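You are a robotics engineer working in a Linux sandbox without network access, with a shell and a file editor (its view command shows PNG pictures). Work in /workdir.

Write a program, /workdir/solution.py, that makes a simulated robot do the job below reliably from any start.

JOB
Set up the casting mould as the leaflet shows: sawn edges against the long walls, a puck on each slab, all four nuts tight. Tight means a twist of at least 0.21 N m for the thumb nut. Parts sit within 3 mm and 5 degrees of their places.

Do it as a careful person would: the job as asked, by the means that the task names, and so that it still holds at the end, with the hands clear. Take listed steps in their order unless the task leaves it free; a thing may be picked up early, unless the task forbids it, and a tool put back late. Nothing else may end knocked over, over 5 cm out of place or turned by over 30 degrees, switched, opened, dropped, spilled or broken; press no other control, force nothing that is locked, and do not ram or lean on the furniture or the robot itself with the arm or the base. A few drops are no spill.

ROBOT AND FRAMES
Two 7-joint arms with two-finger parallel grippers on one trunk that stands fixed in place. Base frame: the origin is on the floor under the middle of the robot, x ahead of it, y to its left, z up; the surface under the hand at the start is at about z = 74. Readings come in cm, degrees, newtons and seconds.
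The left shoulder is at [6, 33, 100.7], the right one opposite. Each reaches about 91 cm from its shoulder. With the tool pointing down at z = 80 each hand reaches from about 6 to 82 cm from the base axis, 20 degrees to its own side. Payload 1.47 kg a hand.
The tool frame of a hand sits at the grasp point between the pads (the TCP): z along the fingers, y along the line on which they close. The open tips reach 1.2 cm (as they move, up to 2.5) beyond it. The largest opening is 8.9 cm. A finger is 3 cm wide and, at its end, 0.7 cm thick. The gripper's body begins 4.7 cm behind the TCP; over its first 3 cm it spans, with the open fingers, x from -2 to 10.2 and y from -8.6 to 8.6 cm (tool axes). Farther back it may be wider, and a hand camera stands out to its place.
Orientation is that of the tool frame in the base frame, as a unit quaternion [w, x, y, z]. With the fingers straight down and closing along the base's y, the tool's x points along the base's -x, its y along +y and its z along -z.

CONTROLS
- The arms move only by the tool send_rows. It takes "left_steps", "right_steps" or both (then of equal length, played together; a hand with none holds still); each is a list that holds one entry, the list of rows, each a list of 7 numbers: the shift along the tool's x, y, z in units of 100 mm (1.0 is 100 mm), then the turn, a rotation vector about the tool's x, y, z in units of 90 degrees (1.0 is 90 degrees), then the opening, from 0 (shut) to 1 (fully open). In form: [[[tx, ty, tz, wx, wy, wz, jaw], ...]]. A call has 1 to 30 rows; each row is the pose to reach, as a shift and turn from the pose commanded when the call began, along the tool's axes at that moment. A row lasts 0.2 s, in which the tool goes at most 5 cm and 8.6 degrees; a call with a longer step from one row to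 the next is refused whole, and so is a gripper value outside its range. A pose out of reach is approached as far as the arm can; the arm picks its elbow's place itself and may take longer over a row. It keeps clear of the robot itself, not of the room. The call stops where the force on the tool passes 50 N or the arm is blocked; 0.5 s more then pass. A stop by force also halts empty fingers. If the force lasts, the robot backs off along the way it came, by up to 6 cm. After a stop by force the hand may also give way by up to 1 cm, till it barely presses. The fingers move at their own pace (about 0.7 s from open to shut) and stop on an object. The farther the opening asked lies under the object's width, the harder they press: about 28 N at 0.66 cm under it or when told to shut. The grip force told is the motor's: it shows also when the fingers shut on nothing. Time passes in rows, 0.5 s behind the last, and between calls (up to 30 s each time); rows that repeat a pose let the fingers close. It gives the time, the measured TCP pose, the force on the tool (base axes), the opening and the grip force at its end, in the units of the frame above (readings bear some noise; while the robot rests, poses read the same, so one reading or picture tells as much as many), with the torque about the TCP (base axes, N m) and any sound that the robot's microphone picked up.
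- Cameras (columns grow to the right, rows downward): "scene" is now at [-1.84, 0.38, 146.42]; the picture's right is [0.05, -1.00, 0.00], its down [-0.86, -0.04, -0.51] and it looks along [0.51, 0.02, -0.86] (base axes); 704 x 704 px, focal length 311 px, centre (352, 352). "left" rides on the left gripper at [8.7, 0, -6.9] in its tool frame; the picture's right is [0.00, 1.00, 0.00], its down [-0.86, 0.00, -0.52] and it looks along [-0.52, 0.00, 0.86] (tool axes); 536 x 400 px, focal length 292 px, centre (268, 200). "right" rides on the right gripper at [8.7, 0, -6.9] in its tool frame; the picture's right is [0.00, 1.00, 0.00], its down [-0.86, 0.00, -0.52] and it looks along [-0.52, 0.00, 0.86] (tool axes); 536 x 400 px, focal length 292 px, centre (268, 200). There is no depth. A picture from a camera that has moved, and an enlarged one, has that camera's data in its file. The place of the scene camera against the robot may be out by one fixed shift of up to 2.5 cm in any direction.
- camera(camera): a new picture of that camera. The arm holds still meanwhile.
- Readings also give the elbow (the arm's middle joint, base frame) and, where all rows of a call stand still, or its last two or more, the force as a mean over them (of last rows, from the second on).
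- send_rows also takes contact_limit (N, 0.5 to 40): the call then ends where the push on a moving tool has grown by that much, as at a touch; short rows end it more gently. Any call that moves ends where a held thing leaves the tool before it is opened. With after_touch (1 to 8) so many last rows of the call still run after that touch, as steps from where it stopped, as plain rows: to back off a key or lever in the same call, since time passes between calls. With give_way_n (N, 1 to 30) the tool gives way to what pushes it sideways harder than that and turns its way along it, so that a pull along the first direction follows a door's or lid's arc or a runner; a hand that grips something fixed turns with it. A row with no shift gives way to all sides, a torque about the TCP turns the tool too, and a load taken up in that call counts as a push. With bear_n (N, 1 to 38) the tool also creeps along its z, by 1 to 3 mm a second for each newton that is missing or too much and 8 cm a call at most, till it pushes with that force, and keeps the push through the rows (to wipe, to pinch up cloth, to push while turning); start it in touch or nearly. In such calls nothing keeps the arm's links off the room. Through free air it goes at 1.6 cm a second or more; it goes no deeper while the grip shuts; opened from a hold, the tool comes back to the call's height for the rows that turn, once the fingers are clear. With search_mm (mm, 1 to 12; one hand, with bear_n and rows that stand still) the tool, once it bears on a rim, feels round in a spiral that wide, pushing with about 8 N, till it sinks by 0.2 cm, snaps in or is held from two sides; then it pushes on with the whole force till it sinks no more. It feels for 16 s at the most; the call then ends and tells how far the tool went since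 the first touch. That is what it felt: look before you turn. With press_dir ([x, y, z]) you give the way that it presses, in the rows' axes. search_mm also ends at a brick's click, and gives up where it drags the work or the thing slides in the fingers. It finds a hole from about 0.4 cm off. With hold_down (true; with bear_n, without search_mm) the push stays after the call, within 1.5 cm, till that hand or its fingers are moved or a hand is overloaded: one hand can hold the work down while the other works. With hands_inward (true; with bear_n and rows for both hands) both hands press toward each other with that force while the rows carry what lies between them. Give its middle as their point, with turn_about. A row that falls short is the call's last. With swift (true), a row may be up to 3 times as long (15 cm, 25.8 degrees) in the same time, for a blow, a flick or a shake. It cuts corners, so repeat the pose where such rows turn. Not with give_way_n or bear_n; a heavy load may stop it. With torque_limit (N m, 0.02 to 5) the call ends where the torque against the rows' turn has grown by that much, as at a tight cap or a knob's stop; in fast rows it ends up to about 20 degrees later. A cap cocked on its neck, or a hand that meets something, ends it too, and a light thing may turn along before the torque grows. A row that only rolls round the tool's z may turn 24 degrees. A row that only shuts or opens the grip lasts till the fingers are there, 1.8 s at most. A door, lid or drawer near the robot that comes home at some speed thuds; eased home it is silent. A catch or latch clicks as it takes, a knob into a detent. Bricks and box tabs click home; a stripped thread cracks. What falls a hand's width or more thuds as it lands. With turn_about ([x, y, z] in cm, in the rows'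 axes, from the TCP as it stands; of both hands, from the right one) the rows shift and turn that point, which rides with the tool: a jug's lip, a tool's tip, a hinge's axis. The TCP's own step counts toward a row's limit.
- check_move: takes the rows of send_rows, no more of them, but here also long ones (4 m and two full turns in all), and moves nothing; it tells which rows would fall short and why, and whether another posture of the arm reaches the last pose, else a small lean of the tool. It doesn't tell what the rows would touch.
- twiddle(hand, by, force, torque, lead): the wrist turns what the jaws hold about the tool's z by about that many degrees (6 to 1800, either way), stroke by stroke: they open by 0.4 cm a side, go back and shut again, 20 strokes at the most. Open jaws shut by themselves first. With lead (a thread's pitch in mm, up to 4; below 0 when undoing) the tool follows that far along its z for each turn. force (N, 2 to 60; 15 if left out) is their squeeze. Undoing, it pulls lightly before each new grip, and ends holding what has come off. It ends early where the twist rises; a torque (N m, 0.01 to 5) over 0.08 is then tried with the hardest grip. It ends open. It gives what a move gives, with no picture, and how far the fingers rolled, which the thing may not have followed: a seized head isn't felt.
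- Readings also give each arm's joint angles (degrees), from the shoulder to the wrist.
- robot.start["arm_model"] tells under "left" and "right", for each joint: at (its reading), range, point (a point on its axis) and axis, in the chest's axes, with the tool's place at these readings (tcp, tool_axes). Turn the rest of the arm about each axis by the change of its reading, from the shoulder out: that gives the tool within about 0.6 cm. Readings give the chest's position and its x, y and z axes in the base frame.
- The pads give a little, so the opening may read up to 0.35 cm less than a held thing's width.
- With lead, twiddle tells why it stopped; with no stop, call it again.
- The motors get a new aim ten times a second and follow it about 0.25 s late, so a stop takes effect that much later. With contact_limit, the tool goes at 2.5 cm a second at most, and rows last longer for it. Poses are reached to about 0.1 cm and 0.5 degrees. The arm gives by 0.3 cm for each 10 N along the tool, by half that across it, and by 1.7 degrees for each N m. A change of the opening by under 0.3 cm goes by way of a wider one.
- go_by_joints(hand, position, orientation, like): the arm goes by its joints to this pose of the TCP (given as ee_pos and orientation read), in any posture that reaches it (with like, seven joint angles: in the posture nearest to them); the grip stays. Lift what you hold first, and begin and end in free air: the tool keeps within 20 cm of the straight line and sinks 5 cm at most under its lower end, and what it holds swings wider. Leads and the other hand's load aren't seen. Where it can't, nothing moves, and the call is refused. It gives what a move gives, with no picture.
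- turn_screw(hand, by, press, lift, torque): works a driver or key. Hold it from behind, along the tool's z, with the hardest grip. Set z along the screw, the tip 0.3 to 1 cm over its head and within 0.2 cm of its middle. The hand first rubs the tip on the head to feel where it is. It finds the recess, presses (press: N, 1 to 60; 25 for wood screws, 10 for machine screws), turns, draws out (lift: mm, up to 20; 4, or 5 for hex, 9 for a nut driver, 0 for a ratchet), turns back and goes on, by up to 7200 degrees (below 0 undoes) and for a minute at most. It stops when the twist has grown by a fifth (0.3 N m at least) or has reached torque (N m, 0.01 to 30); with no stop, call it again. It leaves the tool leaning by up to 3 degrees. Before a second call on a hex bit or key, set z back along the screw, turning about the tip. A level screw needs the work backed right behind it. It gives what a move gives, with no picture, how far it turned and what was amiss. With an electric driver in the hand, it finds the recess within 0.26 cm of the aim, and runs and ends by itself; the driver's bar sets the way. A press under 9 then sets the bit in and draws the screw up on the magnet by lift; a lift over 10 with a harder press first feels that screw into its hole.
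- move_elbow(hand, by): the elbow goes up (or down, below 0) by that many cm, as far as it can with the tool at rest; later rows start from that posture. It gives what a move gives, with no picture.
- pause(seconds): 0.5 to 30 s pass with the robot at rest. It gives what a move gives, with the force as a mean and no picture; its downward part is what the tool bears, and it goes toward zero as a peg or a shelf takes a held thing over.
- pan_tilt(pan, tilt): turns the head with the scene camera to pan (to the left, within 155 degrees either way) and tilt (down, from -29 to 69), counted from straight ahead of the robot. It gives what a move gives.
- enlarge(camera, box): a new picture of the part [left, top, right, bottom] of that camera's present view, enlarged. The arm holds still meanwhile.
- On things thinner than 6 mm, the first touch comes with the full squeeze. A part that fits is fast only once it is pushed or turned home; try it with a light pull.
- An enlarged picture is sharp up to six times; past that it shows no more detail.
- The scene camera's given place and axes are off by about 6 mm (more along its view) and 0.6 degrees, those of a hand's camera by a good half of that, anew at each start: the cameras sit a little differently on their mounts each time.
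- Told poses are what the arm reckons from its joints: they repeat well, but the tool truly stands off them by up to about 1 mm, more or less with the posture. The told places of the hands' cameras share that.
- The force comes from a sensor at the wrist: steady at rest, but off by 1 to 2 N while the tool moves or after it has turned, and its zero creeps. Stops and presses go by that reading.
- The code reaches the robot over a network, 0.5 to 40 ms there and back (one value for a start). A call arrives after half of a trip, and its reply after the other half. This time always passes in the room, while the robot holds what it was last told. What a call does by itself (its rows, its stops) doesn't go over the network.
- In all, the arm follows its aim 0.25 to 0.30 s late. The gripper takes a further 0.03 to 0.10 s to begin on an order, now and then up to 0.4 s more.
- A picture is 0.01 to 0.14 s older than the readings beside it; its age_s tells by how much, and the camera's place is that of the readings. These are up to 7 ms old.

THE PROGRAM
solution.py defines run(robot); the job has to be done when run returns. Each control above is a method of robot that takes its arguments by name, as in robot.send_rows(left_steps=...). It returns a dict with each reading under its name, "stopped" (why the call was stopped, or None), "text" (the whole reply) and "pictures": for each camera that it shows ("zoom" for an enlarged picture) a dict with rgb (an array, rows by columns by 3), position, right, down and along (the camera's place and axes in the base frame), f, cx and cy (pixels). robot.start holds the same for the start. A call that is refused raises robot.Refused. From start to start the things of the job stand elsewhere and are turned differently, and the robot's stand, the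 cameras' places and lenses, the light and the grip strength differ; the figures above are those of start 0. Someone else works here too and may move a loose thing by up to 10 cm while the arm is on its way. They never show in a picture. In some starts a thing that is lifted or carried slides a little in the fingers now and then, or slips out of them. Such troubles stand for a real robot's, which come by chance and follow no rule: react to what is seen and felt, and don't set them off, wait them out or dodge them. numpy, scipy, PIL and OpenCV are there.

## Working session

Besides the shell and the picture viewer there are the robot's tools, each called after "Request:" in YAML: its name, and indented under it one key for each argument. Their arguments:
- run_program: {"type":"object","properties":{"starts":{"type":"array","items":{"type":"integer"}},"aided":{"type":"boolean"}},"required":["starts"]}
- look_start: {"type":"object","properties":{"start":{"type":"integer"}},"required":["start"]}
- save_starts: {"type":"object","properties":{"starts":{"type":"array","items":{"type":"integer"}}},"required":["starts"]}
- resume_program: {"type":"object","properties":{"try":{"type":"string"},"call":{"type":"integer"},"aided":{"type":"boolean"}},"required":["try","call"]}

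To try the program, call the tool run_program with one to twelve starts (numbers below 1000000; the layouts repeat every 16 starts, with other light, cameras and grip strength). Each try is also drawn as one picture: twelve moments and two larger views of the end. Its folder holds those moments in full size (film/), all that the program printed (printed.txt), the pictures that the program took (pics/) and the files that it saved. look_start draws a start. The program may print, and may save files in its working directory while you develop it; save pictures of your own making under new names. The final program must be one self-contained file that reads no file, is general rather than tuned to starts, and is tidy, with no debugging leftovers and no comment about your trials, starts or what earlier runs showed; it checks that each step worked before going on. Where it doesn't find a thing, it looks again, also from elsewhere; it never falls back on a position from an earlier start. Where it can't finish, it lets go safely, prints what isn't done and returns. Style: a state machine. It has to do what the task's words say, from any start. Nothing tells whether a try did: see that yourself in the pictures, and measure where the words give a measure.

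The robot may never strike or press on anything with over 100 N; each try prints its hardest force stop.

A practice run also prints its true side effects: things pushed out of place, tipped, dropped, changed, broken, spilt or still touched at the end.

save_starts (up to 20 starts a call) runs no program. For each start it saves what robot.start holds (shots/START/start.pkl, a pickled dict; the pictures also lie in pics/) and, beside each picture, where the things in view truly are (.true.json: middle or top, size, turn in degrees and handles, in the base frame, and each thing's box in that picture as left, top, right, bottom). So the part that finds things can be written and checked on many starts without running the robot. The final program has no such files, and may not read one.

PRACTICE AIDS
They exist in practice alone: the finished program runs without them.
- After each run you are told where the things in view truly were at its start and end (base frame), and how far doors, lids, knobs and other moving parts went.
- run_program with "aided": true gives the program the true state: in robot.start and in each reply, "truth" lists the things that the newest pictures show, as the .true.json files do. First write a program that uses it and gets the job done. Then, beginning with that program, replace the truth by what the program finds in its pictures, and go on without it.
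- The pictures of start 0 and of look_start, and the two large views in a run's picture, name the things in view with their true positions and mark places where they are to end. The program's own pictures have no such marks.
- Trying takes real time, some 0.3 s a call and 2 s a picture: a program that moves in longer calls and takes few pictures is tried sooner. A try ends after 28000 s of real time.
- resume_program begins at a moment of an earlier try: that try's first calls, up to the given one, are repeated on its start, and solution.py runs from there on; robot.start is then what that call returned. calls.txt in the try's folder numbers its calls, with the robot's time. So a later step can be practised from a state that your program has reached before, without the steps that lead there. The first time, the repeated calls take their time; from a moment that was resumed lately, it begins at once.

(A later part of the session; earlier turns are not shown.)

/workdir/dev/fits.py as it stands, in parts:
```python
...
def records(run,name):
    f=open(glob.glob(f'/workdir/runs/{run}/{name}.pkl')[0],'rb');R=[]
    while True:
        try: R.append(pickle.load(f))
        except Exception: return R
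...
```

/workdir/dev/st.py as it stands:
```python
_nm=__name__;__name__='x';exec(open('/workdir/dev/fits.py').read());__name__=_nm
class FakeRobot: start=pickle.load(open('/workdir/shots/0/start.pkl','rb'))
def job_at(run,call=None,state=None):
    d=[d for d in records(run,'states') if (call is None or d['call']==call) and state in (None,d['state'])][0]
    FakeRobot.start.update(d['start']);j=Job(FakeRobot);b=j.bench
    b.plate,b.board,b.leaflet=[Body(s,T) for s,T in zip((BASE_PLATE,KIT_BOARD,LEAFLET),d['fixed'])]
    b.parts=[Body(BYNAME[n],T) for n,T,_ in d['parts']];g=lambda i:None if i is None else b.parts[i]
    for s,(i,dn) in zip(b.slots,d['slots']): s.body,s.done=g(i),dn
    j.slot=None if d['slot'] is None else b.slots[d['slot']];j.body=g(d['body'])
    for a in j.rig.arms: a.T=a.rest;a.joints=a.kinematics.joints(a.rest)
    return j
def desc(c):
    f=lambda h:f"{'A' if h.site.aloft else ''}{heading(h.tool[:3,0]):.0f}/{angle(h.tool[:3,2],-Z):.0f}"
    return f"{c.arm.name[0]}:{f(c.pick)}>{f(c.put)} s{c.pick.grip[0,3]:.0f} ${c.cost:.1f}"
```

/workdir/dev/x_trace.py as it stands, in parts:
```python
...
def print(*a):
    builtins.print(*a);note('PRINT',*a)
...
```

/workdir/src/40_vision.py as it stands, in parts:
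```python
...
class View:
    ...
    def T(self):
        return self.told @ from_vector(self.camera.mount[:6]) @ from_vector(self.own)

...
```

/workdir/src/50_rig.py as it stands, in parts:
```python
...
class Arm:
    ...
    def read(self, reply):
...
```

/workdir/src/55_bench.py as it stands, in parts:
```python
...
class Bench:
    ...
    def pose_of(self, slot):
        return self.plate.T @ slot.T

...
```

```bash
cd /workdir && cat src/55_bench.py src/65_eyes.py
```

```text
# ---------------------------------------------------------------------------
# What is known of the bench
# ---------------------------------------------------------------------------

WALL_HEIGHT = 2 * LONG_WALL.half[2]
BAR_TOP = WALL_HEIGHT + 2 * BAR.half[2]


@dataclasses.dataclass(eq=False)
class Slot:
    """A part's place on the plate; `entry` is how far it slides down between guides to get there."""
    name: str
    shape: Shape
    T: np.ndarray
    entry: float
    body: Body = None
    done: bool = False


def leaflet_slots():
    """The places of the parts, in the order of the leaflet's steps."""
    rows, sides = {"far": 1, "near": -1}, {"left": 1, "right": -1}
    quarters = [(f"{row} {side}", rows[row], sides[side]) for row in rows for side in sides]
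    slab_x, slab_top = STUD_X - LONG_WALL.half[1] - RED_SLAB.half[1], 2 * RED_SLAB.half[2]
    slots = []

    def add(where, shape, x, y, bottom, yaw, entry):
        slots.append(Slot(f"{where} {shape.name}", shape, shift(x, y, bottom + shape.half[2]) @ turn(Z, yaw), entry))

    for row, a in rows.items():
        add(row, LONG_WALL, a * STUD_X, 0, 0, a * 90, STUD_HEIGHT)
    for side, b in (("left", 1), ("middle", 0), ("right", -1)):
        add(side, SHORT_WALL, 0, b * GROOVE_STEP, 0, 0, WALL_HEIGHT)
    for where, a, b in quarters:
        add(where, YELLOW_SLAB if a == b else RED_SLAB, a * slab_x, b * STUD_Y, 0, a * 90, WALL_HEIGHT)
    for where, a, b in quarters:
        add(where, PUCK, a * (slab_x + 0.1), b * STUD_Y, slab_top, 0, 0)
    for side in ("right", "left"):
        add(side, BAR, 0, sides[side] * STUD_Y, WALL_HEIGHT, 0, STUD_HEIGHT - WALL_HEIGHT)
    for where, a, b in quarters:
        add(where, NUT, a * STUD_X, b * STUD_Y, BAR_TOP, 0, STUD_HEIGHT - BAR_TOP)
    return slots


def levelled(T):
    """The pose turned so that its most nearly vertical axis is vertical."""
    axis = T[:3, np.abs(T[2, :3]).argmax()]
    axis = axis * np.sign(axis[2])
    return turned_about(T, T[:3, 3], unit(np.cross(axis, Z)), angle(axis, Z))


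def on_its_side(body):
    """Whether a part has to be turned over before it can go into the mould."""
    return min(angle((body.T @ flip)[:3, 2], Z) for flip in body.shape.flips) > 50


class Bench:
    def __init__(self):
        self.slots, self.parts = leaflet_slots(), []
        self.table = Body(TABLE, shift(0, 0, TABLE_TOP))
        self.plate = self.board = self.leaflet = None

    def assembly(self):
        return [self.plate] + [slot.body for slot in self.slots if slot.body]

    def loose_parts(self, shape=None):
        return [b for b in self.parts if b not in self.assembly() and shape in (None, b.shape)]

    def missing(self, shape):
        return KIT[shape] - sum(b.shape is shape for b in self.parts)

    def scenery(self, *without):
        return [b for b in (self.table, self.board, self.leaflet, self.plate, *self.parts) if b and b not in without]

    def obstacles(self, *without):
        return Hull.joined([b.hull() for b in self.scenery(*without)])

    def is_over_plate(self, point):
        return np.all(np.abs(apply(inv(self.plate.T), point)[:2]) < np.array(PLATE[:2]) / 2)

    def straying(self, point):
        """How far a point is outside the strip round the board in which there is surely some table under it."""
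        at = apply(inv(self.board.T), point)[:2]
        return np.linalg.norm(at - np.clip(at, np.add(BOARD[::2], (-2, -4.7)), np.add(BOARD[1::2], 4.7)))

    def settle(self, body):
        """Lays a part that was seen nearly flat on the table, the board or the plate exactly so, if nothing props it."""
        corners, T = body.shape.corners, levelled(body.T)
        around = self.obstacles(body).near(body.p, body.shape.half[0] + 4)
        if body.shape.round and abs(T[2, 2]) < 0.5:
            T = body.T
        for level in (TABLE_TOP, BOARD_TOP, BOARD_TOP + RAIL_HEIGHT, PLATE_TOP):
            flat = body.shape.resting(T, level)
            change = np.abs(apply(flat, corners) - apply(body.T, corners))[:, 2].max()
            borne = around.solids.distance(np.r_[body.p[:2], level - 0.3][None])[0] < 0
            if change < 0.25 or (change < 0.8 and borne and body.shape.hull.moved(flat).gap(around) > -0.1):
                body.T = flat
                return
        body.T = raised(body.T, -np.clip(body.hull().gap(around), -0.2, 0.3))

    def pose_of(self, slot):
        return self.plate.T @ slot.T

    def aim_for(self, slot):
        """The slot's pose, going by the walls that guide the part, since these have some play."""
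        T = self.pose_of(slot)
        if slot.shape is SHORT_WALL:
            far, near = (apply(s.body.T @ inv(s.T), (s.T[0, 3], *slot.T[1:3, 3])) for s in self.slots[:2])
            return shift((far + near) / 2) @ turn(Z, heading(far - near))
        if slot.shape in SLABS:
            walls = [s for s in self.slots if s.shape is SHORT_WALL and abs(s.T[1, 3] - slot.T[1, 3]) < GROOVE_STEP]
            middle = np.mean([apply(s.body.T, (slot.T[0, 3], 0, 0)) for s in walls], 0)
            return T @ shift(apply(inv(T), middle)[0], 0, 0)
        return T

    def misplacement(self, slot, body):
        """The shift (in the slot's axes) and the turn by which a part is off a slot."""
        poses = [inv(self.pose_of(slot)) @ body.T @ flip for flip in body.shape.flips]
        return poses[0][:3, 3], min(angle(T[:3, 2], Z) if body.shape.round else apart(T, np.eye(4))[1] for T in poses)

    def is_home(self, slot, body):
        offset, degrees = self.misplacement(slot, body)
        return np.hypot(*offset[:2]) < 0.3 and abs(offset[2]) < 0.3 and degrees < (10 if body.shape.round else 4)

    def has_entered(self, slot, body):
        """Whether a part is in its slot, or needs only to be pushed or screwed home."""
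        (x, y, z), degrees = self.misplacement(slot, body)
        if slot.shape in SLABS:
            return abs(x) < 0.6 and -0.4 < y < 5 and abs(z) < 0.35 and degrees < 8
        if slot.shape is NUT:
            return np.hypot(x, y) < 0.3 and -0.4 < z < slot.entry and degrees < 12
        return self.is_home(slot, body)

    def enter(self, slot, body):
        """Notes that a part is in a slot."""
        body.T = min((body.T @ flip for flip in body.shape.flips), key=lambda T: apart(T, self.pose_of(slot))[1])
        slot.body, slot.done = body, slot.shape is not NUT and self.is_home(slot, body)
        height = body.p[2] if slot.shape is NUT else self.pose_of(slot)[2, 3]
        body.T = levelled(raised(body.T, height - body.p[2]))

    def adopt(self):
        """Enters the loose parts that lie in empty slots."""
        for slot in self.slots:
            for body in self.loose_parts(slot.shape):
                if not slot.body and self.has_entered(slot, body):
                    self.enter(slot, body)

    def site_of(self, body, rolls=(0,)):
        """Where a part lies; for a rough grip it may be taken as if it were rolled a little."""
        if body.shape.round and abs(body.T[2, 2]) < 0.9999:
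            body.T = body.T @ turn(Z, heading(body.T[2, :2]))
        poses = [body.shape.resting(body.T @ turn(X, roll), body.bottom()) for roll in rolls]
        site = Site(body.shape, poses, self.obstacles(body), 4.0, (np.array(rolls) / 16) ** 2)
        site.origin, site.ceiling = body.T, body.top()[2] - 0.4 if len(rolls) > 1 else np.inf
        return site

    def site_in(self, slot, body=None):
        """Where the part is let go: a slab short of its wall, to leave room for a finger, and a nut on its stud."""
        T, poses, costs = self.pose_of(slot), [], []
        if slot.shape in SLABS:
            for short, tilt in itertools.product((1.6, 1.9, 2.2, 2.6, 3.2, 4.0), (0, 5, 10, 15)):
                U = T @ shift(0, short, 0)
                U = turned_about(U, U[:3, 3], self.plate.T[:3, 1], -tilt)
                poses.append(slot.shape.resting(U, PLATE_TOP))
                costs.append(0.3 * short + (tilt / 12) ** 2)
        site = Site(slot.shape, poses or [T], self.obstacles(body), slot.entry, costs or 0.0, (0.5, 0.25))
        site.origin, site.spins = T, 5 if slot.shape is NUT else 1
        return site

    def site_before(self, slot):
        """Where a long wall can stand on the plate for both hands to take it by its ends."""
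        shorts = np.arange(4.0, 2 * STUD_X - 2.2, 1.4)
        poses = [self.plate.T @ slot.T @ shift(0, short, 0) for short in shorts]
        return Site(slot.shape, poses, self.obstacles(), STUD_HEIGHT, 0.05 * shorts)

    def stage_for(self, body, ways=(np.eye(4),)):
        """The free spots on the board and the plate."""
        shape, obstacles, poses, costs = body.shape, self.obstacles(body), [], []
        yaws = range(0, 180 if len(shape.flips) == 4 else 360, 20)
        if shape.round:
            yaws = [0] if ways[0][2, 2] == 1 else range(0, 360, 45)
        spots = [(apply(self.board.T, (x, y, 0)), self.board) for x in np.arange(-19, 9, 2.5) for y in range(-39, 40, 3)]
        if not shape.round:
            spots += [(apply(self.plate.T, (x, y, 0)), self.plate) for x in (-3, -1.5, 0) for y in np.arange(-2, 3) * 3.125]
        for spot, support in spots:
            if shape.round and (spot[0] > self.board.p[0] - 13 or obstacles.solids.distance((spot + 3.5 * Z)[None])[0] < 3.45):
                continue
            around, floor = obstacles.near(spot, shape.half[0] + 5), support.solids().subset([0])
            for yaw, way in itertools.product(yaws, ways):
                T = shape.resting(shift(spot) @ turn(Z, yaw) @ way, spot[2])
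                feet = np.c_[apply(T, shape.corners)[:, :2], np.full(len(shape.corners), spot[2] - 0.7)]
                if floor.distance(feet).max() < -0.6 and shape.hull.moved(raised(T, 0.6)).gap(around, 0.6) > 0.55:
                    poses.append(T)
                    costs.append(0.01 * np.linalg.norm(spot - body.p))
        return Site(shape, poses, obstacles, costs=costs)

    def air_for(self, body):
        """Poses above the board at which the hands can meet."""
        spots = itertools.product((-17, -8), (-12, 0, 12), (13, 19))
        poses = [shift(self.board.p[0] + x, y, TABLE_TOP + z) @ turn(Z, side * yaw) @ turn(X, roll) for x, y, z in spots
                 for side in (1, -1) for yaw in (65, 90, 115) for roll in range(0, 360, 30)]
        return Site(body.shape, poses, self.obstacles(body), 0, [0.1 * (T[2, 3] - TABLE_TOP - 13) for T in poses], (1.0,), True)

# ---------------------------------------------------------------------------
# Looking
# ---------------------------------------------------------------------------

# Each: the spot looked at (from the board's origin, on the left), distance, facing and lean.
PLATE_VIEWS = (((0, 3), 27, -55, 55), ((-3, 0), 26, -10, 42))
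KIT_VIEWS = (((-8, 43), 32, -5, 31), ((-6, 30), 28, -50, 42), ((-19, 30), 27, -25, 20), ((-18, 10), 27, -10, 31))
ZOOM_STRIPS = ((-25, 25), (15, 62), (-58, -15))


class Eyes:
    def __init__(self, rig, bench):
        self.rig, self.bench = rig, bench
        self.calibrated, self.surveys = False, 0

    def look_at(self, arm, target, distance, facing, lean):
        """A picture of the target from as near this side and slant as the arm comes with ease, or None."""
        obstacles, other, poses, costs = self.bench.obstacles(), self.rig.other(arm), [], []
        for swerve, dip in itertools.product(range(-70, 71, 10), range(-30, 31, 5)):
            T = tool_pose((0, 0, 0), facing + swerve, lean + dip)
            poses.append(shift(target - apply(T @ HAND_CAMERA, distance * Z)) @ T)
            costs.append(abs(swerve) / 30 + abs(dip) / 10)
        other_hand = Hull.joined([gripper(FULL_GAP).moved(T) for T in (other.T, backed(other.T, STANDOFF), raised(other.T, -6))])
        in_the_way, other_links = Hull.joined([obstacles, other_hand]), other.kinematics.balls(other.joints)
        free = (poses[k] for (k,) in ranked(arm.kinematics.strain(poses) + costs)
                if arm.load().moved(poses[k]).gap(in_the_way, 4) > 3.5
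                and gap_between_balls(arm.kinematics.balls(arm.kinematics.joints(poses[k])), other_links) > 6)
        for T in itertools.islice(free, 3):
            if self.rig.posture_for(arm, T, obstacles) is not None:
                self.rig.travel(arm, T, obstacles)
                return self.rig.snap(arm.camera)
        return None

    def zoom_on(self, body, *ranges):
        return self.rig.zoom(apply(body.T, list(itertools.product(*ranges))))

    def find_mould(self):
        """Finds plate, board and leaflet roughly, with the head's camera."""
        rig, bench = self.rig, self.bench
        for pan, tilt in ((0, 50), (0, 40), (15, 55), (-15, 55)):
            rig.call("pan_tilt", pan=pan, tilt=tilt)
            score, T = spot_plate([rig.snap(rig.head)])
            if score > 0.15:
                plate, board = Body(BASE_PLATE, T), Body(KIT_BOARD, raised(T, BOARD_TOP - PLATE_TOP))
                balance_colours([rig.overview], plate)
                leaflet = find_leaflet(self.zoom_on(board, (10, 32), (-28, 28), (-2, 26)), plate, board)
                if leaflet:
                    bench.plate, bench.board, bench.leaflet = plate, board, leaflet
                    return
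        raise Trouble("the base plate and the leaflet were not found")

    def tour(self, kit_views=KIT_VIEWS):
        """Pictures of the whole kit: from the head, and from the hands over the plate and over the parts."""
        rig, board = self.rig, self.bench.board
        swerve = (0, 20, -20)[self.surveys % 3]
        self.surveys += 1
        zooms = [self.zoom_on(board, (-27, 14), strip, (-1, 4)) for strip in ZOOM_STRIPS]
        of_plate, of_kit = [], []
        for arm in rig.arms:
            for views, wanted in ((of_kit, kit_views), (of_plate, PLATE_VIEWS)):
                for (x, y), distance, facing, lean in wanted:
                    target = apply(board.T, (x, y * arm.side, 1.7))
                    views += filter(None, [self.look_at(arm, target, distance, (facing + swerve) * arm.side, lean)])
            rig.park(arm, self.bench.obstacles())
        return zooms, of_plate, of_kit

    def first_calibration(self, zooms, of_plate, of_kit):
        """Learns how the cameras sit: those of the hands by the plate, then all by the large parts."""
        bench, close_ups = self.bench, of_plate + of_kit
        plate, seen_at = bench.plate, bench.plate.p
        plate.T = spot_plate(of_plate)[1]
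        for stages in (ROUGH + FINE[:1], FINE):
            calibrate(of_plate, plate, stages=stages)
        bench.board.T = raised(plate.T, BOARD_TOP - plate.p[2])
        balance_colours(close_ups, plate)
        marks = []
        for shape in (LONG_WALL, *SLABS, BAR):
            marks += find(close_ups, shape, bench.scenery() + marks, self.kit_area(), KIT[shape])
        calibrate(close_ups, plate, marks, ((0.5, False), (0.3, False), (0.15, False)))
        align_head(zooms, plate.p - seen_at, [plate, *marks])
        calibrate(zooms + close_ups, plate, marks, FINE)
        bench.board.T = raised(plate.T, BOARD_TOP - plate.p[2])
        bench.leaflet = find_leaflet(self.zoom_on(bench.board, (10, 32), (-28, 28), (-2, 26)), plate, bench.board) or bench.leaflet
        self.calibrated = True

    def kit_area(self):
        middle = self.bench.board.p[:2]
        return middle + [-28, -56], middle + [18, 66], PLATE_TOP + (2.5 if self.surveys < 2 else 8)

    def survey(self):
        """Finds all parts anew."""
        bench = self.bench
        zooms, of_plate, of_kit = self.tour()
        views = zooms + of_plate + of_kit
        if not self.calibrated:
            self.first_calibration(zooms, of_plate, of_kit)
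        fallen = self.look_into_next_slot(views)
        doubted = [(slot, slot.body, slot.done) for slot in self.check_mould(zooms[:1] + of_plate)]
        for slot, _, _ in doubted:
            slot.body, slot.done = None, False
        bench.parts = [b for b in bench.parts if b in bench.assembly() + fallen]
        for shape in filter(bench.missing, KIT):
            bench.parts += find(views, shape, bench.scenery(), self.kit_area(), bench.missing(shape))
        bench.adopt()
        for slot, body, done in doubted:
            if not slot.body and bench.missing(slot.shape):
                slot.body, slot.done = body, done
                bench.parts.append(body)
        for body in bench.loose_parts():
            bench.settle(body)
        self.clear_up_doubts(views)

    def look_into_next_slot(self, views):
        """A part that was lost on the way may have fallen into its place, or nearly. Returns what is found there."""
        bench = self.bench
        bench.parts = [b for b in bench.parts if b in bench.assembly() or not bench.is_over_plate(b.p)]
        tried = [identify(views, slot.shape, bench.pose_of(slot), bench.scenery())
                 for slot in [s for s in bench.slots if not s.body][:1]]
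        fallen = [body for body in tried if body.score > SURE - 0.15 and has_room(body, bench.scenery())]
        bench.parts += fallen
        bench.adopt()
        return fallen

    def clear_up_doubts(self, views):
        """Looks closely at parts that fitted poorly, and at the likeliest places of those that are missing."""
        rig, bench = self.rig, self.bench
        guesses = (Body(shape, place) for shape in filter(bench.missing, KIT)
                   for place in likely_places(views, shape, bench.scenery(), self.kit_area(), bench.missing(shape) + 1)
                   if bench.missing(shape))
        for body in itertools.chain([b for b in bench.loose_parts() if b.score < 0.68], guesses):
            arm = rig.left if body.p[1] > 0 else rig.right
            bench.parts = [b for b in bench.parts if b is not body] + [body]
            rig.park(rig.other(arm), bench.obstacles())
            if not self.inspect(arm, body):
                bench.parts.remove(body)

    def register(self, views):
        """Corrects the poses of views so that they agree on where the mould is."""
        for view in views:
            view.jitter = 3 * view.camera.jitter
        if views:
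            fit(views, [], self.bench.scenery(), ((0.35, False),) + FINE, self.bench.assembly())

    def follow_mould(self, views, point=None):
        """Measures again where the plate stands with all that is on it. Tells whether the views showed it."""
        bench, bodies = self.bench, self.bench.assembly()
        spread = [0.5, 0.5, 0.001, 0.001, 0.001, 2] if point is None else [0.3, 0.3, 0.001, 0.001, 0.001, 1]
        frame, before = shift(bench.plate.p if point is None else point), [body.T for body in bodies]
        if track(views, bodies, spread, frame, bench.scenery(), 0.65) < LIKELY - 0.1:
            for body, T in zip(bodies, before):
                body.T = T
            return False
        for slot in bench.slots:
            if slot.body and slot.shape in (LONG_WALL, BAR):
                slot.body.T = between(slot.body.T, bench.pose_of(slot), 0.3)
        play = [Freedom(body, [0.05, 0.05, 0.001, 0.001, 0.001, 0.3]) for body in bodies[1:]]
        fit(views, [Freedom(bodies, spread, frame)] + play, bench.scenery(), FINE, jitter=False)
        return True

    def check_mould(self, views):
        """Measures the mould from all round. Returns the slots whose parts aren't seen in them."""
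        bench, doubted = self.bench, []
        if not self.follow_mould(views):
            change = spot_plate(views)[1] @ inv(bench.plate.T)
            for motion in (change, inv(change)):
                for body in bench.assembly():
                    body.T = motion @ body.T
                if self.follow_mould(views):
                    break
            else:
                raise Trouble("the mould was not found")
        self.register(views)
        for slot in bench.slots:
            if slot.body and agreement(views, [slot.body], bench.scenery())[1] > 1:
                seen = Body(slot.shape, slot.body.T)
                spread = [0.4, 0.4, 0.2, 2, 2, 0.01 if slot.shape.round else 2]
                score = track(views, [seen], spread, shift(seen.p), bench.scenery(slot.body), 0.65)
                if score < 0.5 or not bench.has_entered(slot, seen):
                    doubted.append(slot)
                elif not bench.is_home(slot, seen) or not slot.done:
                    bench.enter(slot, seen)
        return doubted

    def confirm(self, view, body):
        """Measures a part that should lie about where it is known to. Returns the agreement."""
        flat = apart(levelled(body.T), body.T)[1] < 0.5
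        upright = flat and abs(body.T[2, 2]) > 0.5
        spread = [0.6, 0.6, 0.02, 0.1, 0.1, 0.01 if body.shape.round and upright else 5] if flat else [0.4, 0.4, 0.1, 3, 3, 5]
        score = track([view], [body], spread, shift(body.p), self.bench.scenery(), leaps=body.lengthwise())
        if body.shape is LONG_WALL:
            check_grooves([view], body, self.bench.scenery(body))
        return score

    def inspect(self, arm, body):
        """Looks closely, from three sides, for a part near where it was. Tells whether it was found."""
        bench, towards = self.bench, heading(-arm.inward(body.p))
        distance = 19 + body.shape.half[0] / 2
        views = [self.look_at(arm, body.p, distance, towards + swerve, lean) for swerve, lean in ((-50, 55), (0, 15), (50, 55))]
        reach = body.shape.half[0] + 12
        found = find(list(filter(None, views)), body.shape, bench.scenery(body),
                     (body.p[:2] - reach, body.p[:2] + reach, max(body.p[2], PLATE_TOP) + 4), 1)
        if found:
            body.T, body.score = found[0].T, found[0].score
            bench.settle(body)
        return bool(found)

    def measure_grip(self, views, body):
        """Measures how a part sits in the hands that hold it. Returns the agreement."""
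        arms = self.rig.holders(body)
        if len(arms) == 2:
            spread, frame = [0.4, 0.2, 0.3, 1, 5, 2], shift(body.p)
        else:
            askew = 3 if body.shape in SLABS else 0.01 if body.shape.round else 0.5
            spread = [0.5, 0.05, 0.5, 0.7, 8, askew] if len(views) > 1 else [0.3, 0.05, 0.1, 0.5, 1.5, askew]
            frame = arms[0].T @ shift(0, 0, 1.5)
        score = track(views, [body], spread, frame, self.bench.scenery(), leaps=body.lengthwise())
        for arm in arms:
            arm.take(body)
        return score

    def sits_as_planned(self, arm):
        """Whether a part that has just been gripped was still where it had been seen."""
        body, planned = arm.held, arm.held.T
        if body.shape.round:
            return True
        fits = self.measure_grip([self.rig.snap(arm.camera)], body) > LIKELY and apart(body.T, planned)[0] < 0.9
        body.T = planned
        arm.take(body)
        return fits

    def line_up(self, body, point, careful):
        """Measures a held part against the mould near a point.

        In doubt the free hand looks on from the side, except at a puck, which is as dark as the pads.
        """
        rig, before = self.rig, body.T
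        arms = rig.holders(body)
        views = [rig.snap(arm.camera) for arm in arms]
        if not self.follow_mould(views, point):
            raise Trouble("the mould is not where it was")
        if len(arms) == 1:
            if not careful and self.measure_grip(views, body) > 0.75 and body.moved_since(before) < 0.25:
                return
            body.T, watcher = before, rig.other(arms[0])
            arms[0].take(body)
            if body.shape is PUCK:
                return
            facing = 45 if body.shape is LONG_WALL or body.shape in SLABS else 75
            views += filter(None, [self.look_at(watcher, body.p - Z, 24, -facing * watcher.side, 75)])
        self.register(views[2 - len(arms):])
        if self.measure_grip(views, body) < LIKELY:
            raise Trouble(f"the {body.shape.name} is not seen in the hand as it should be")
```

```bash
cd /workdir/dev && export OMP_NUM_THREADS=1 OPENBLAS_NUM_THREADS=1 && cat > t58.py <<'E'
exec(open('st.py').read())
j=job_at('022_start67',966,'tighten');slot=j.slot;b=j.bench;print(slot.name,b.pose_of(slot)[:3,3])
for i,p in enumerate(b.parts): print(i,p.shape.name,np.round(p.p,1),[ (k,s.done) for k,s in enumerate(b.slots) if s.body is p])
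E
python3 t58.py
```

```text
far right thumb nut [83.281  0.615 82.769]
0 long wall [68.4  6.9 78.8] [(1, np.True_)]
1 long wall [83.3  6.9 78.8] [(0, np.True_)]
2 short wall [75.8 -5.6 78.8] [(4, np.True_)]
3 short wall [75.8 19.4 78.8] [(2, np.True_)]
4 short wall [75.7  7.  78.8] [(3, np.True_)]
5 red slab [71.8 13.1 78. ] [(7, np.True_)]
6 red slab [79.9  0.8 78. ] [(6, np.True_)]
7 yellow slab [71.8  0.8 78. ] [(8, np.True_)]
8 yellow slab [79.9 13.1 78. ] [(5, np.True_)]
9 clamp bar [75.9 13.1 81.1] [(14, np.True_)]
10 clamp bar [75.9  0.6 81.1] [(13, np.True_)]
11 thumb nut [83.2 13.1 82.8] [(15, True)]
12 puck [79.9  0.5 79.7] [(10, np.True_)]
13 puck [71.8 13.1 79.7] [(11, np.True_)]
14 puck [80.  13.  79.7] [(9, np.True_)]
15 puck [71.8  0.6 79.7] [(12, np.True_)]
16 thumb nut [62.7 36.5 76.5] []
17 thumb nut [83.3  0.5 83.3] []
18 thumb nut [52.3 31.1 75.6] []
```

```bash
cd /workdir/dev && export OMP_NUM_THREADS=1 OPENBLAS_NUM_THREADS=1 && cat > t58.py <<'E'
exec(open('st.py').read())
for d in records('022_start67','states'):
    if d['call']>900: print(d['call'],d['state'],d['slot'],d['slots'][15:],[(i,np.round(T[:3,3],1).tolist()) for i,(n,T,_) in enumerate(d['parts']) if n=='thumb nut'])
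E
python3 t58.py; cd ..; dev/sm 022_start67 900 1100 | cut -c1-250 | head -40; cat dev/x_full.py | head -70
```

```text
915 put_back 16 [(12, True), (11, False), (None, False), (None, False)] [(11, [83.3, 0.5, 83.3]), (12, [83.3, 13.0, 82.8]), (13, [62.7, 36.5, 76.5]), (14, [52.3, 31.1, 75.6])]
915 let_go 16 [(12, True), (11, False), (None, False), (None, False)] [(11, [83.3, 0.5, 83.3]), (12, [83.3, 13.0, 82.8]), (13, [62.7, 36.5, 76.5]), (14, [52.3, 31.1, 75.6])]
918 begin 16 [(12, True), (11, False), (None, False), (None, False)] [(11, [83.3, 0.5, 83.3]), (12, [83.3, 13.0, 82.8]), (13, [62.7, 36.5, 76.5]), (14, [52.3, 31.1, 75.6])]
921 survey 16 [(12, True), (11, False), (None, False), (None, False)] [(11, [83.3, 0.5, 83.3]), (12, [83.3, 13.0, 82.8]), (13, [62.7, 36.5, 76.5]), (14, [52.3, 31.1, 75.6])]
966 choose 16 [(11, True), (None, False), (None, False), (None, False)] [(11, [83.2, 13.1, 82.8]), (16, [62.7, 36.5, 76.5]), (17, [83.3, 0.5, 83.3]), (18, [52.3, 31.1, 75.6])]
966 tighten 16 [(11, True), (None, False), (None, False), (None, False)] [(11, [83.2, 13.1, 82.8]), (16, [62.7, 36.5, 76.5]), (17, [83.3, 0.5, 83.3]), (18, [52.3, 31.1, 75.6])]
966 put_back 16 [(11, True), (None, False), (None, False), (None, False)] [(11, [83.2, 13.1, 82.8]), (16, [62.7, 36.5, 76.5]), (17, [83.3, 0.5, 83.3]), (18, [52.3, 31.1, 75.6])]
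966 let_go 16 [(11, True), (None, False), (None, False), (None, False)] [(11, [83.2, 13.1, 82.8]), (16, [62.7, 36.5, 76.5]), (17, [83.3, 0.5, 83.3]), (18, [52.3, 31.1, 75.6])]
966 begin 16 [(11, True), (None, False), (None, False), (None, False)] [(11, [83.2, 13.1, 82.8]), (16, [62.7, 36.5, 76.5]), (17, [83.3, 0.5, 83.3]), (18, [52.3, 31.1, 75.6])]
966 survey 16 [(11, True), (None, False), (None, False), (None, False)] [(11, [83.2, 13.1, 82.8]), (16, [62.7, 36.5, 76.5]), (17, [83.3, 0.5, 83.3]), (18, [52.3, 31.1, 75.6])]
1013 choose 16 [(11, True), (None, False), (None, False), (None, False)] [(11, [83.3, 13.1, 82.8]), (16, [62.8, 36.5, 76.5]), (17, [83.3, 0.6, 83.3]), (18, [52.4, 31.1, 75.6])]
1013 tighten 16 [(11, True), (None, False), (None, False), (None, False)] [(11, [83.3, 13.1, 82.8]), (16, [62.8, 36.5, 76.5]), (17, [83.3, 0.6, 83.3]), (18, [52.4, 31.1, 75.6])]
1013 put_back 16 [(11, True), (None, False), (None, False), (None, False)] [(11, [83.3, 13.1, 82.8]), (16, [62.8, 36.5, 76.5]), (17, [83.3, 0.6, 83.3]), (18, [52.4, 31.1, 75.6])]
1013 let_go 16 [(11, True), (None, False), (None, False), (None, False)] [(11, [83.3, 13.1, 82.8]), (16, [62.8, 36.5, 76.5]), (17, [83.3, 0.6, 83.3]), (18, [52.4, 31.1, 75.6])]
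1013 begin 16 [(11, True), (None, False), (None, False), (None, False)] [(11, [83.3, 13.1, 82.8]), (16, [62.8, 36.5, 76.5]), (17, [83.3, 0.6, 83.3]), (18, [52.4, 31.1, 75.6])]
1013 survey 16 [(11, True), (None, False), (None, False), (None, False)] [(11, [83.3, 13.1, 82.8]), (16, [62.8, 36.5, 76.5]), (17, [83.3, 0.6, 83.3]), (18, [52.4, 31.1, 75.6])]
1059 choose 16 [(11, True), (None, False), (None, False), (None, False)] [(11, [83.2, 13.1, 82.8]), (16, [62.8, 36.5, 76.5]), (17, [83.4, 0.6, 83.3]), (18, [52.4, 31.1, 75.6])]
1059 tighten 16 [(11, True), (None, False), (None, False), (None, False)] [(11, [83.2, 13.1, 82.8]), (16, [62.8, 36.5, 76.5]), (17, [83.4, 0.6, 83.3]), (18, [52.4, 31.1, 75.6])]
1059 put_back 16 [(11, True), (None, False), (None, False), (None, False)] [(11, [83.2, 13.1, 82.8]), (16, [62.8, 36.5, 76.5]), (17, [83.4, 0.6, 83.3]), (18, [52.4, 31.1, 75.6])]
1059 let_go 16 [(11, True), (None, False), (None, False), (None, False)] [(11, [83.2, 13.1, 82.8]), (16, [62.8, 36.5, 76.5]), (17, [83.4, 0.6, 83.3]), (18, [52.4, 31.1, 75.6])]
1059 begin 16 [(11, True), (None, False), (None, False), (None, False)] [(11, [83.2, 13.1, 82.8]), (16, [62.8, 36.5, 76.5]), (17, [83.4, 0.6, 83.3]), (18, [52.4, 31.1, 75.6])]
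1059 survey 16 [(11, True), (None, False), (None, False), (None, False)] [(11, [83.2, 13.1, 82.8]), (16, [62.8, 36.5, 76.5]), (17, [83.4, 0.6, 83.3]), (18, [52.4, 31.1, 75.6])]
1104 choose 16 [(11, True), (None, False), (None, False), (None, False)] [(11, [83.2, 13.1, 82.8]), (16, [83.3, 0.6, 83.3]), (17, [62.7, 36.5, 76.5]), (18, [52.3, 31.1, 75.6])]
1104 tighten 16 [(11, True), (None, False), (None, False), (None, False)] [(11, [83.2, 13.1, 82.8]), (16, [83.3, 0.6, 83.3]), (17, [62.7, 36.5, 76.5]), (18, [52.3, 31.1, 75.6])]
1104 put_back 16 [(11, True), (None, False), (None, False), (None, False)] [(11, [83.2, 13.1, 82.8]), (16, [83.3, 0.6, 83.3]), (17, [62.7, 36.5, 76.5]), (18, [52.3, 31.1, 75.6])]
1104 let_go 16 [(11, True), (None, False), (None, False), (None, False)] [(11, [83.2, 13.1, 82.8]), (16, [83.3, 0.6, 83.3]), (17, [62.7, 36.5, 76.5]), (18, [52.3, 31.1, 75.6])]
1104 begin 16 [(11, True), (None, False), (None, False), (None, False)] [(11, [83.2, 13.1, 82.8]), (16, [83.3, 0.6, 83.3]), (17, [62.7, 36.5, 76.5]), (18, [52.3, 31.1, 75.6])]
1104 survey 16 [(11, True), (None, False), (None, False), (None, False)] [(11, [83.2, 13.1, 82.8]), (16, [83.3, 0.6, 83.3]), (17, [62.7, 36.5, 76.5]), (18, [52.3, 31.1, 75.6])]
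1151 choose 16 [(11, True), (None, False), (None, False), (None, False)] [(11, [83.3, 13.1, 82.8]), (16, [62.7, 36.5, 76.5]), (17, [83.3, 0.6, 83.3]), (18, [52.4, 31.1, 75.6])]
1151 tighten 16 [(11, True), (None, False), (None, False), (None, False)] [(11, [83.3, 13.1, 82.8]), (16, [62.7, 36.5, 76.5]), (17, [83.3, 0.6, 83.3]), (18, [52.4, 31.1, 75.6])]
1151 put_back 16 [(11, True), (None, False), (None, False), (None, False)] [(11, [83.3, 13.1, 82.8]), (16, [62.7, 36.5, 76.5]), (17, [83.3, 0.6, 83.3]), (18, [52.4, 31.1, 75.6])]
1151 let_go 16 [(11, True), (None, False), (None, False), (None, False)] [(11, [83.3, 13.1, 82.8]), (16, [62.7, 36.5, 76.5]), (17, [83.3, 0.6, 83.3]), (18, [52.4, 31.1, 75.6])]
1151 begin 16 [(11, True), (None, False), (None, False), (None, False)] [(11, [83.3, 13.1, 82.8]), (16, [62.7, 36.5, 76.5]), (17, [83.3, 0.6, 83.3]), (18, [52.4, 31.1, 75.6])]
1151 report 16 [(11, True), (None, False), (None, False), (None, False)] [(11, [83.3, 13.1, 82.8]), (16, [62.7, 36.5, 76.5]), (17, [83.3, 0.6, 83.3]), (18, [52.4, 31.1, 75.6])]
== 022_start67
  !!#915 send_rows was refused: row 2 steps farther than a row can; nothin [put_#915] [surv#921] m74w 92w 95w 94w 93w 95w 70w 75w 74w 61wv107 66wv107 68wv107 93w 92w [tigh#966]
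  !!#966 no hand can turn the far right thumb nut [put_#966] [surv#966] m76w 90w 96w 95w 94w 94w 69wv122 75w 73w 62wv122 60wv122 83w 93w 92w [tigh#1013]
  !!#1013 no hand can turn the far right thumb nut [put_#1013] [surv#1013] m73w 91w 95w 95w 93w 95w 66wv137 73w 73w 64wv137 51wv137 69wv137 92w 93w [tigh#1059]
  !!#1059 no hand can turn the far right thumb nut [put_#1059] [surv#1059]
LIMIT=(7,8000)
```

```bash
cd /workdir && cat dev/cinch | head -30; dev/cinch 022_start73 | cut -c1-260; dev/cinch 022_start67 | cut -c1-260; ls runs 2>/dev/null | tail -3; ls
```

```text
#!/usr/bin/env python3
# cinch RUN : torque z sequences of the cinches
import sys,re,glob
for f in sorted(glob.glob(f'/workdir/runs/{sys.argv[1]}/trace.txt')):
    st='';seq=[];print('==',f.split('/')[-2])
    for l in open(f):
        m=re.search(r'STATE (\w+)',l)
        if m: st=m.group(1)
        m=re.match(r'#(\d+) .*> [lr] (\d+)r (.*?)p \[.* f \[(.*?)\] t \[(.*?)\] gap (\S+) (\S+)',l)
        if m and st=='tighten':
            n,r,o,fo,t,g,sq=m.groups();fo=[float(x) for x in fo.split()];t=[float(x) for x in t.split()]
            if float(sq)>20: seq.append(f'{t[2]*100:.0f}'+('*' if (fo[0]**2+fo[1]**2)**.5>4 else ''));gs=(gs+[g]) if len(seq)>1 else [g]
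            elif seq: print(' #'+n,' '.join(seq if len(seq)<12 else seq[:1]+['..%d..'%len(seq)]+seq[-8:]),'|',round(t[2]*100));seq=[]
== 022_start73
 #668 8 26 28 37 34 31 34 | 2
 #860 2 8 11 16 17 19 25 32 30* 32 34 | 6
 #990 -2 ..14.. 25 29 29 29 28 29 49 29 | 0
 #1138 8 ..37.. 17 22 23 14 23 13 17 13 | 1
 #1184 6 ..37.. 32 19 16 9 24 21 8 16 | 0
== 022_start67
 #710 1 12 13 2 9 26 20 33 44 44 | 3
 #774 2 ..31.. 15 16 12 14 14 15 17 13 | 13
 #833 -2 ..31.. 13 13 11 17 13 19 21 17 | 11
 #872 -2 ..31.. 18 17 17 22 22 23 25 22 | 16
 #911 -4 ..31.. 19 19 21 21 22 20 21 22 | 14
022_start73
022_start74
022_start75
all.png
bak
dev
m.png
m2.png
pics
runs
shots
solution.py
src
start0
```

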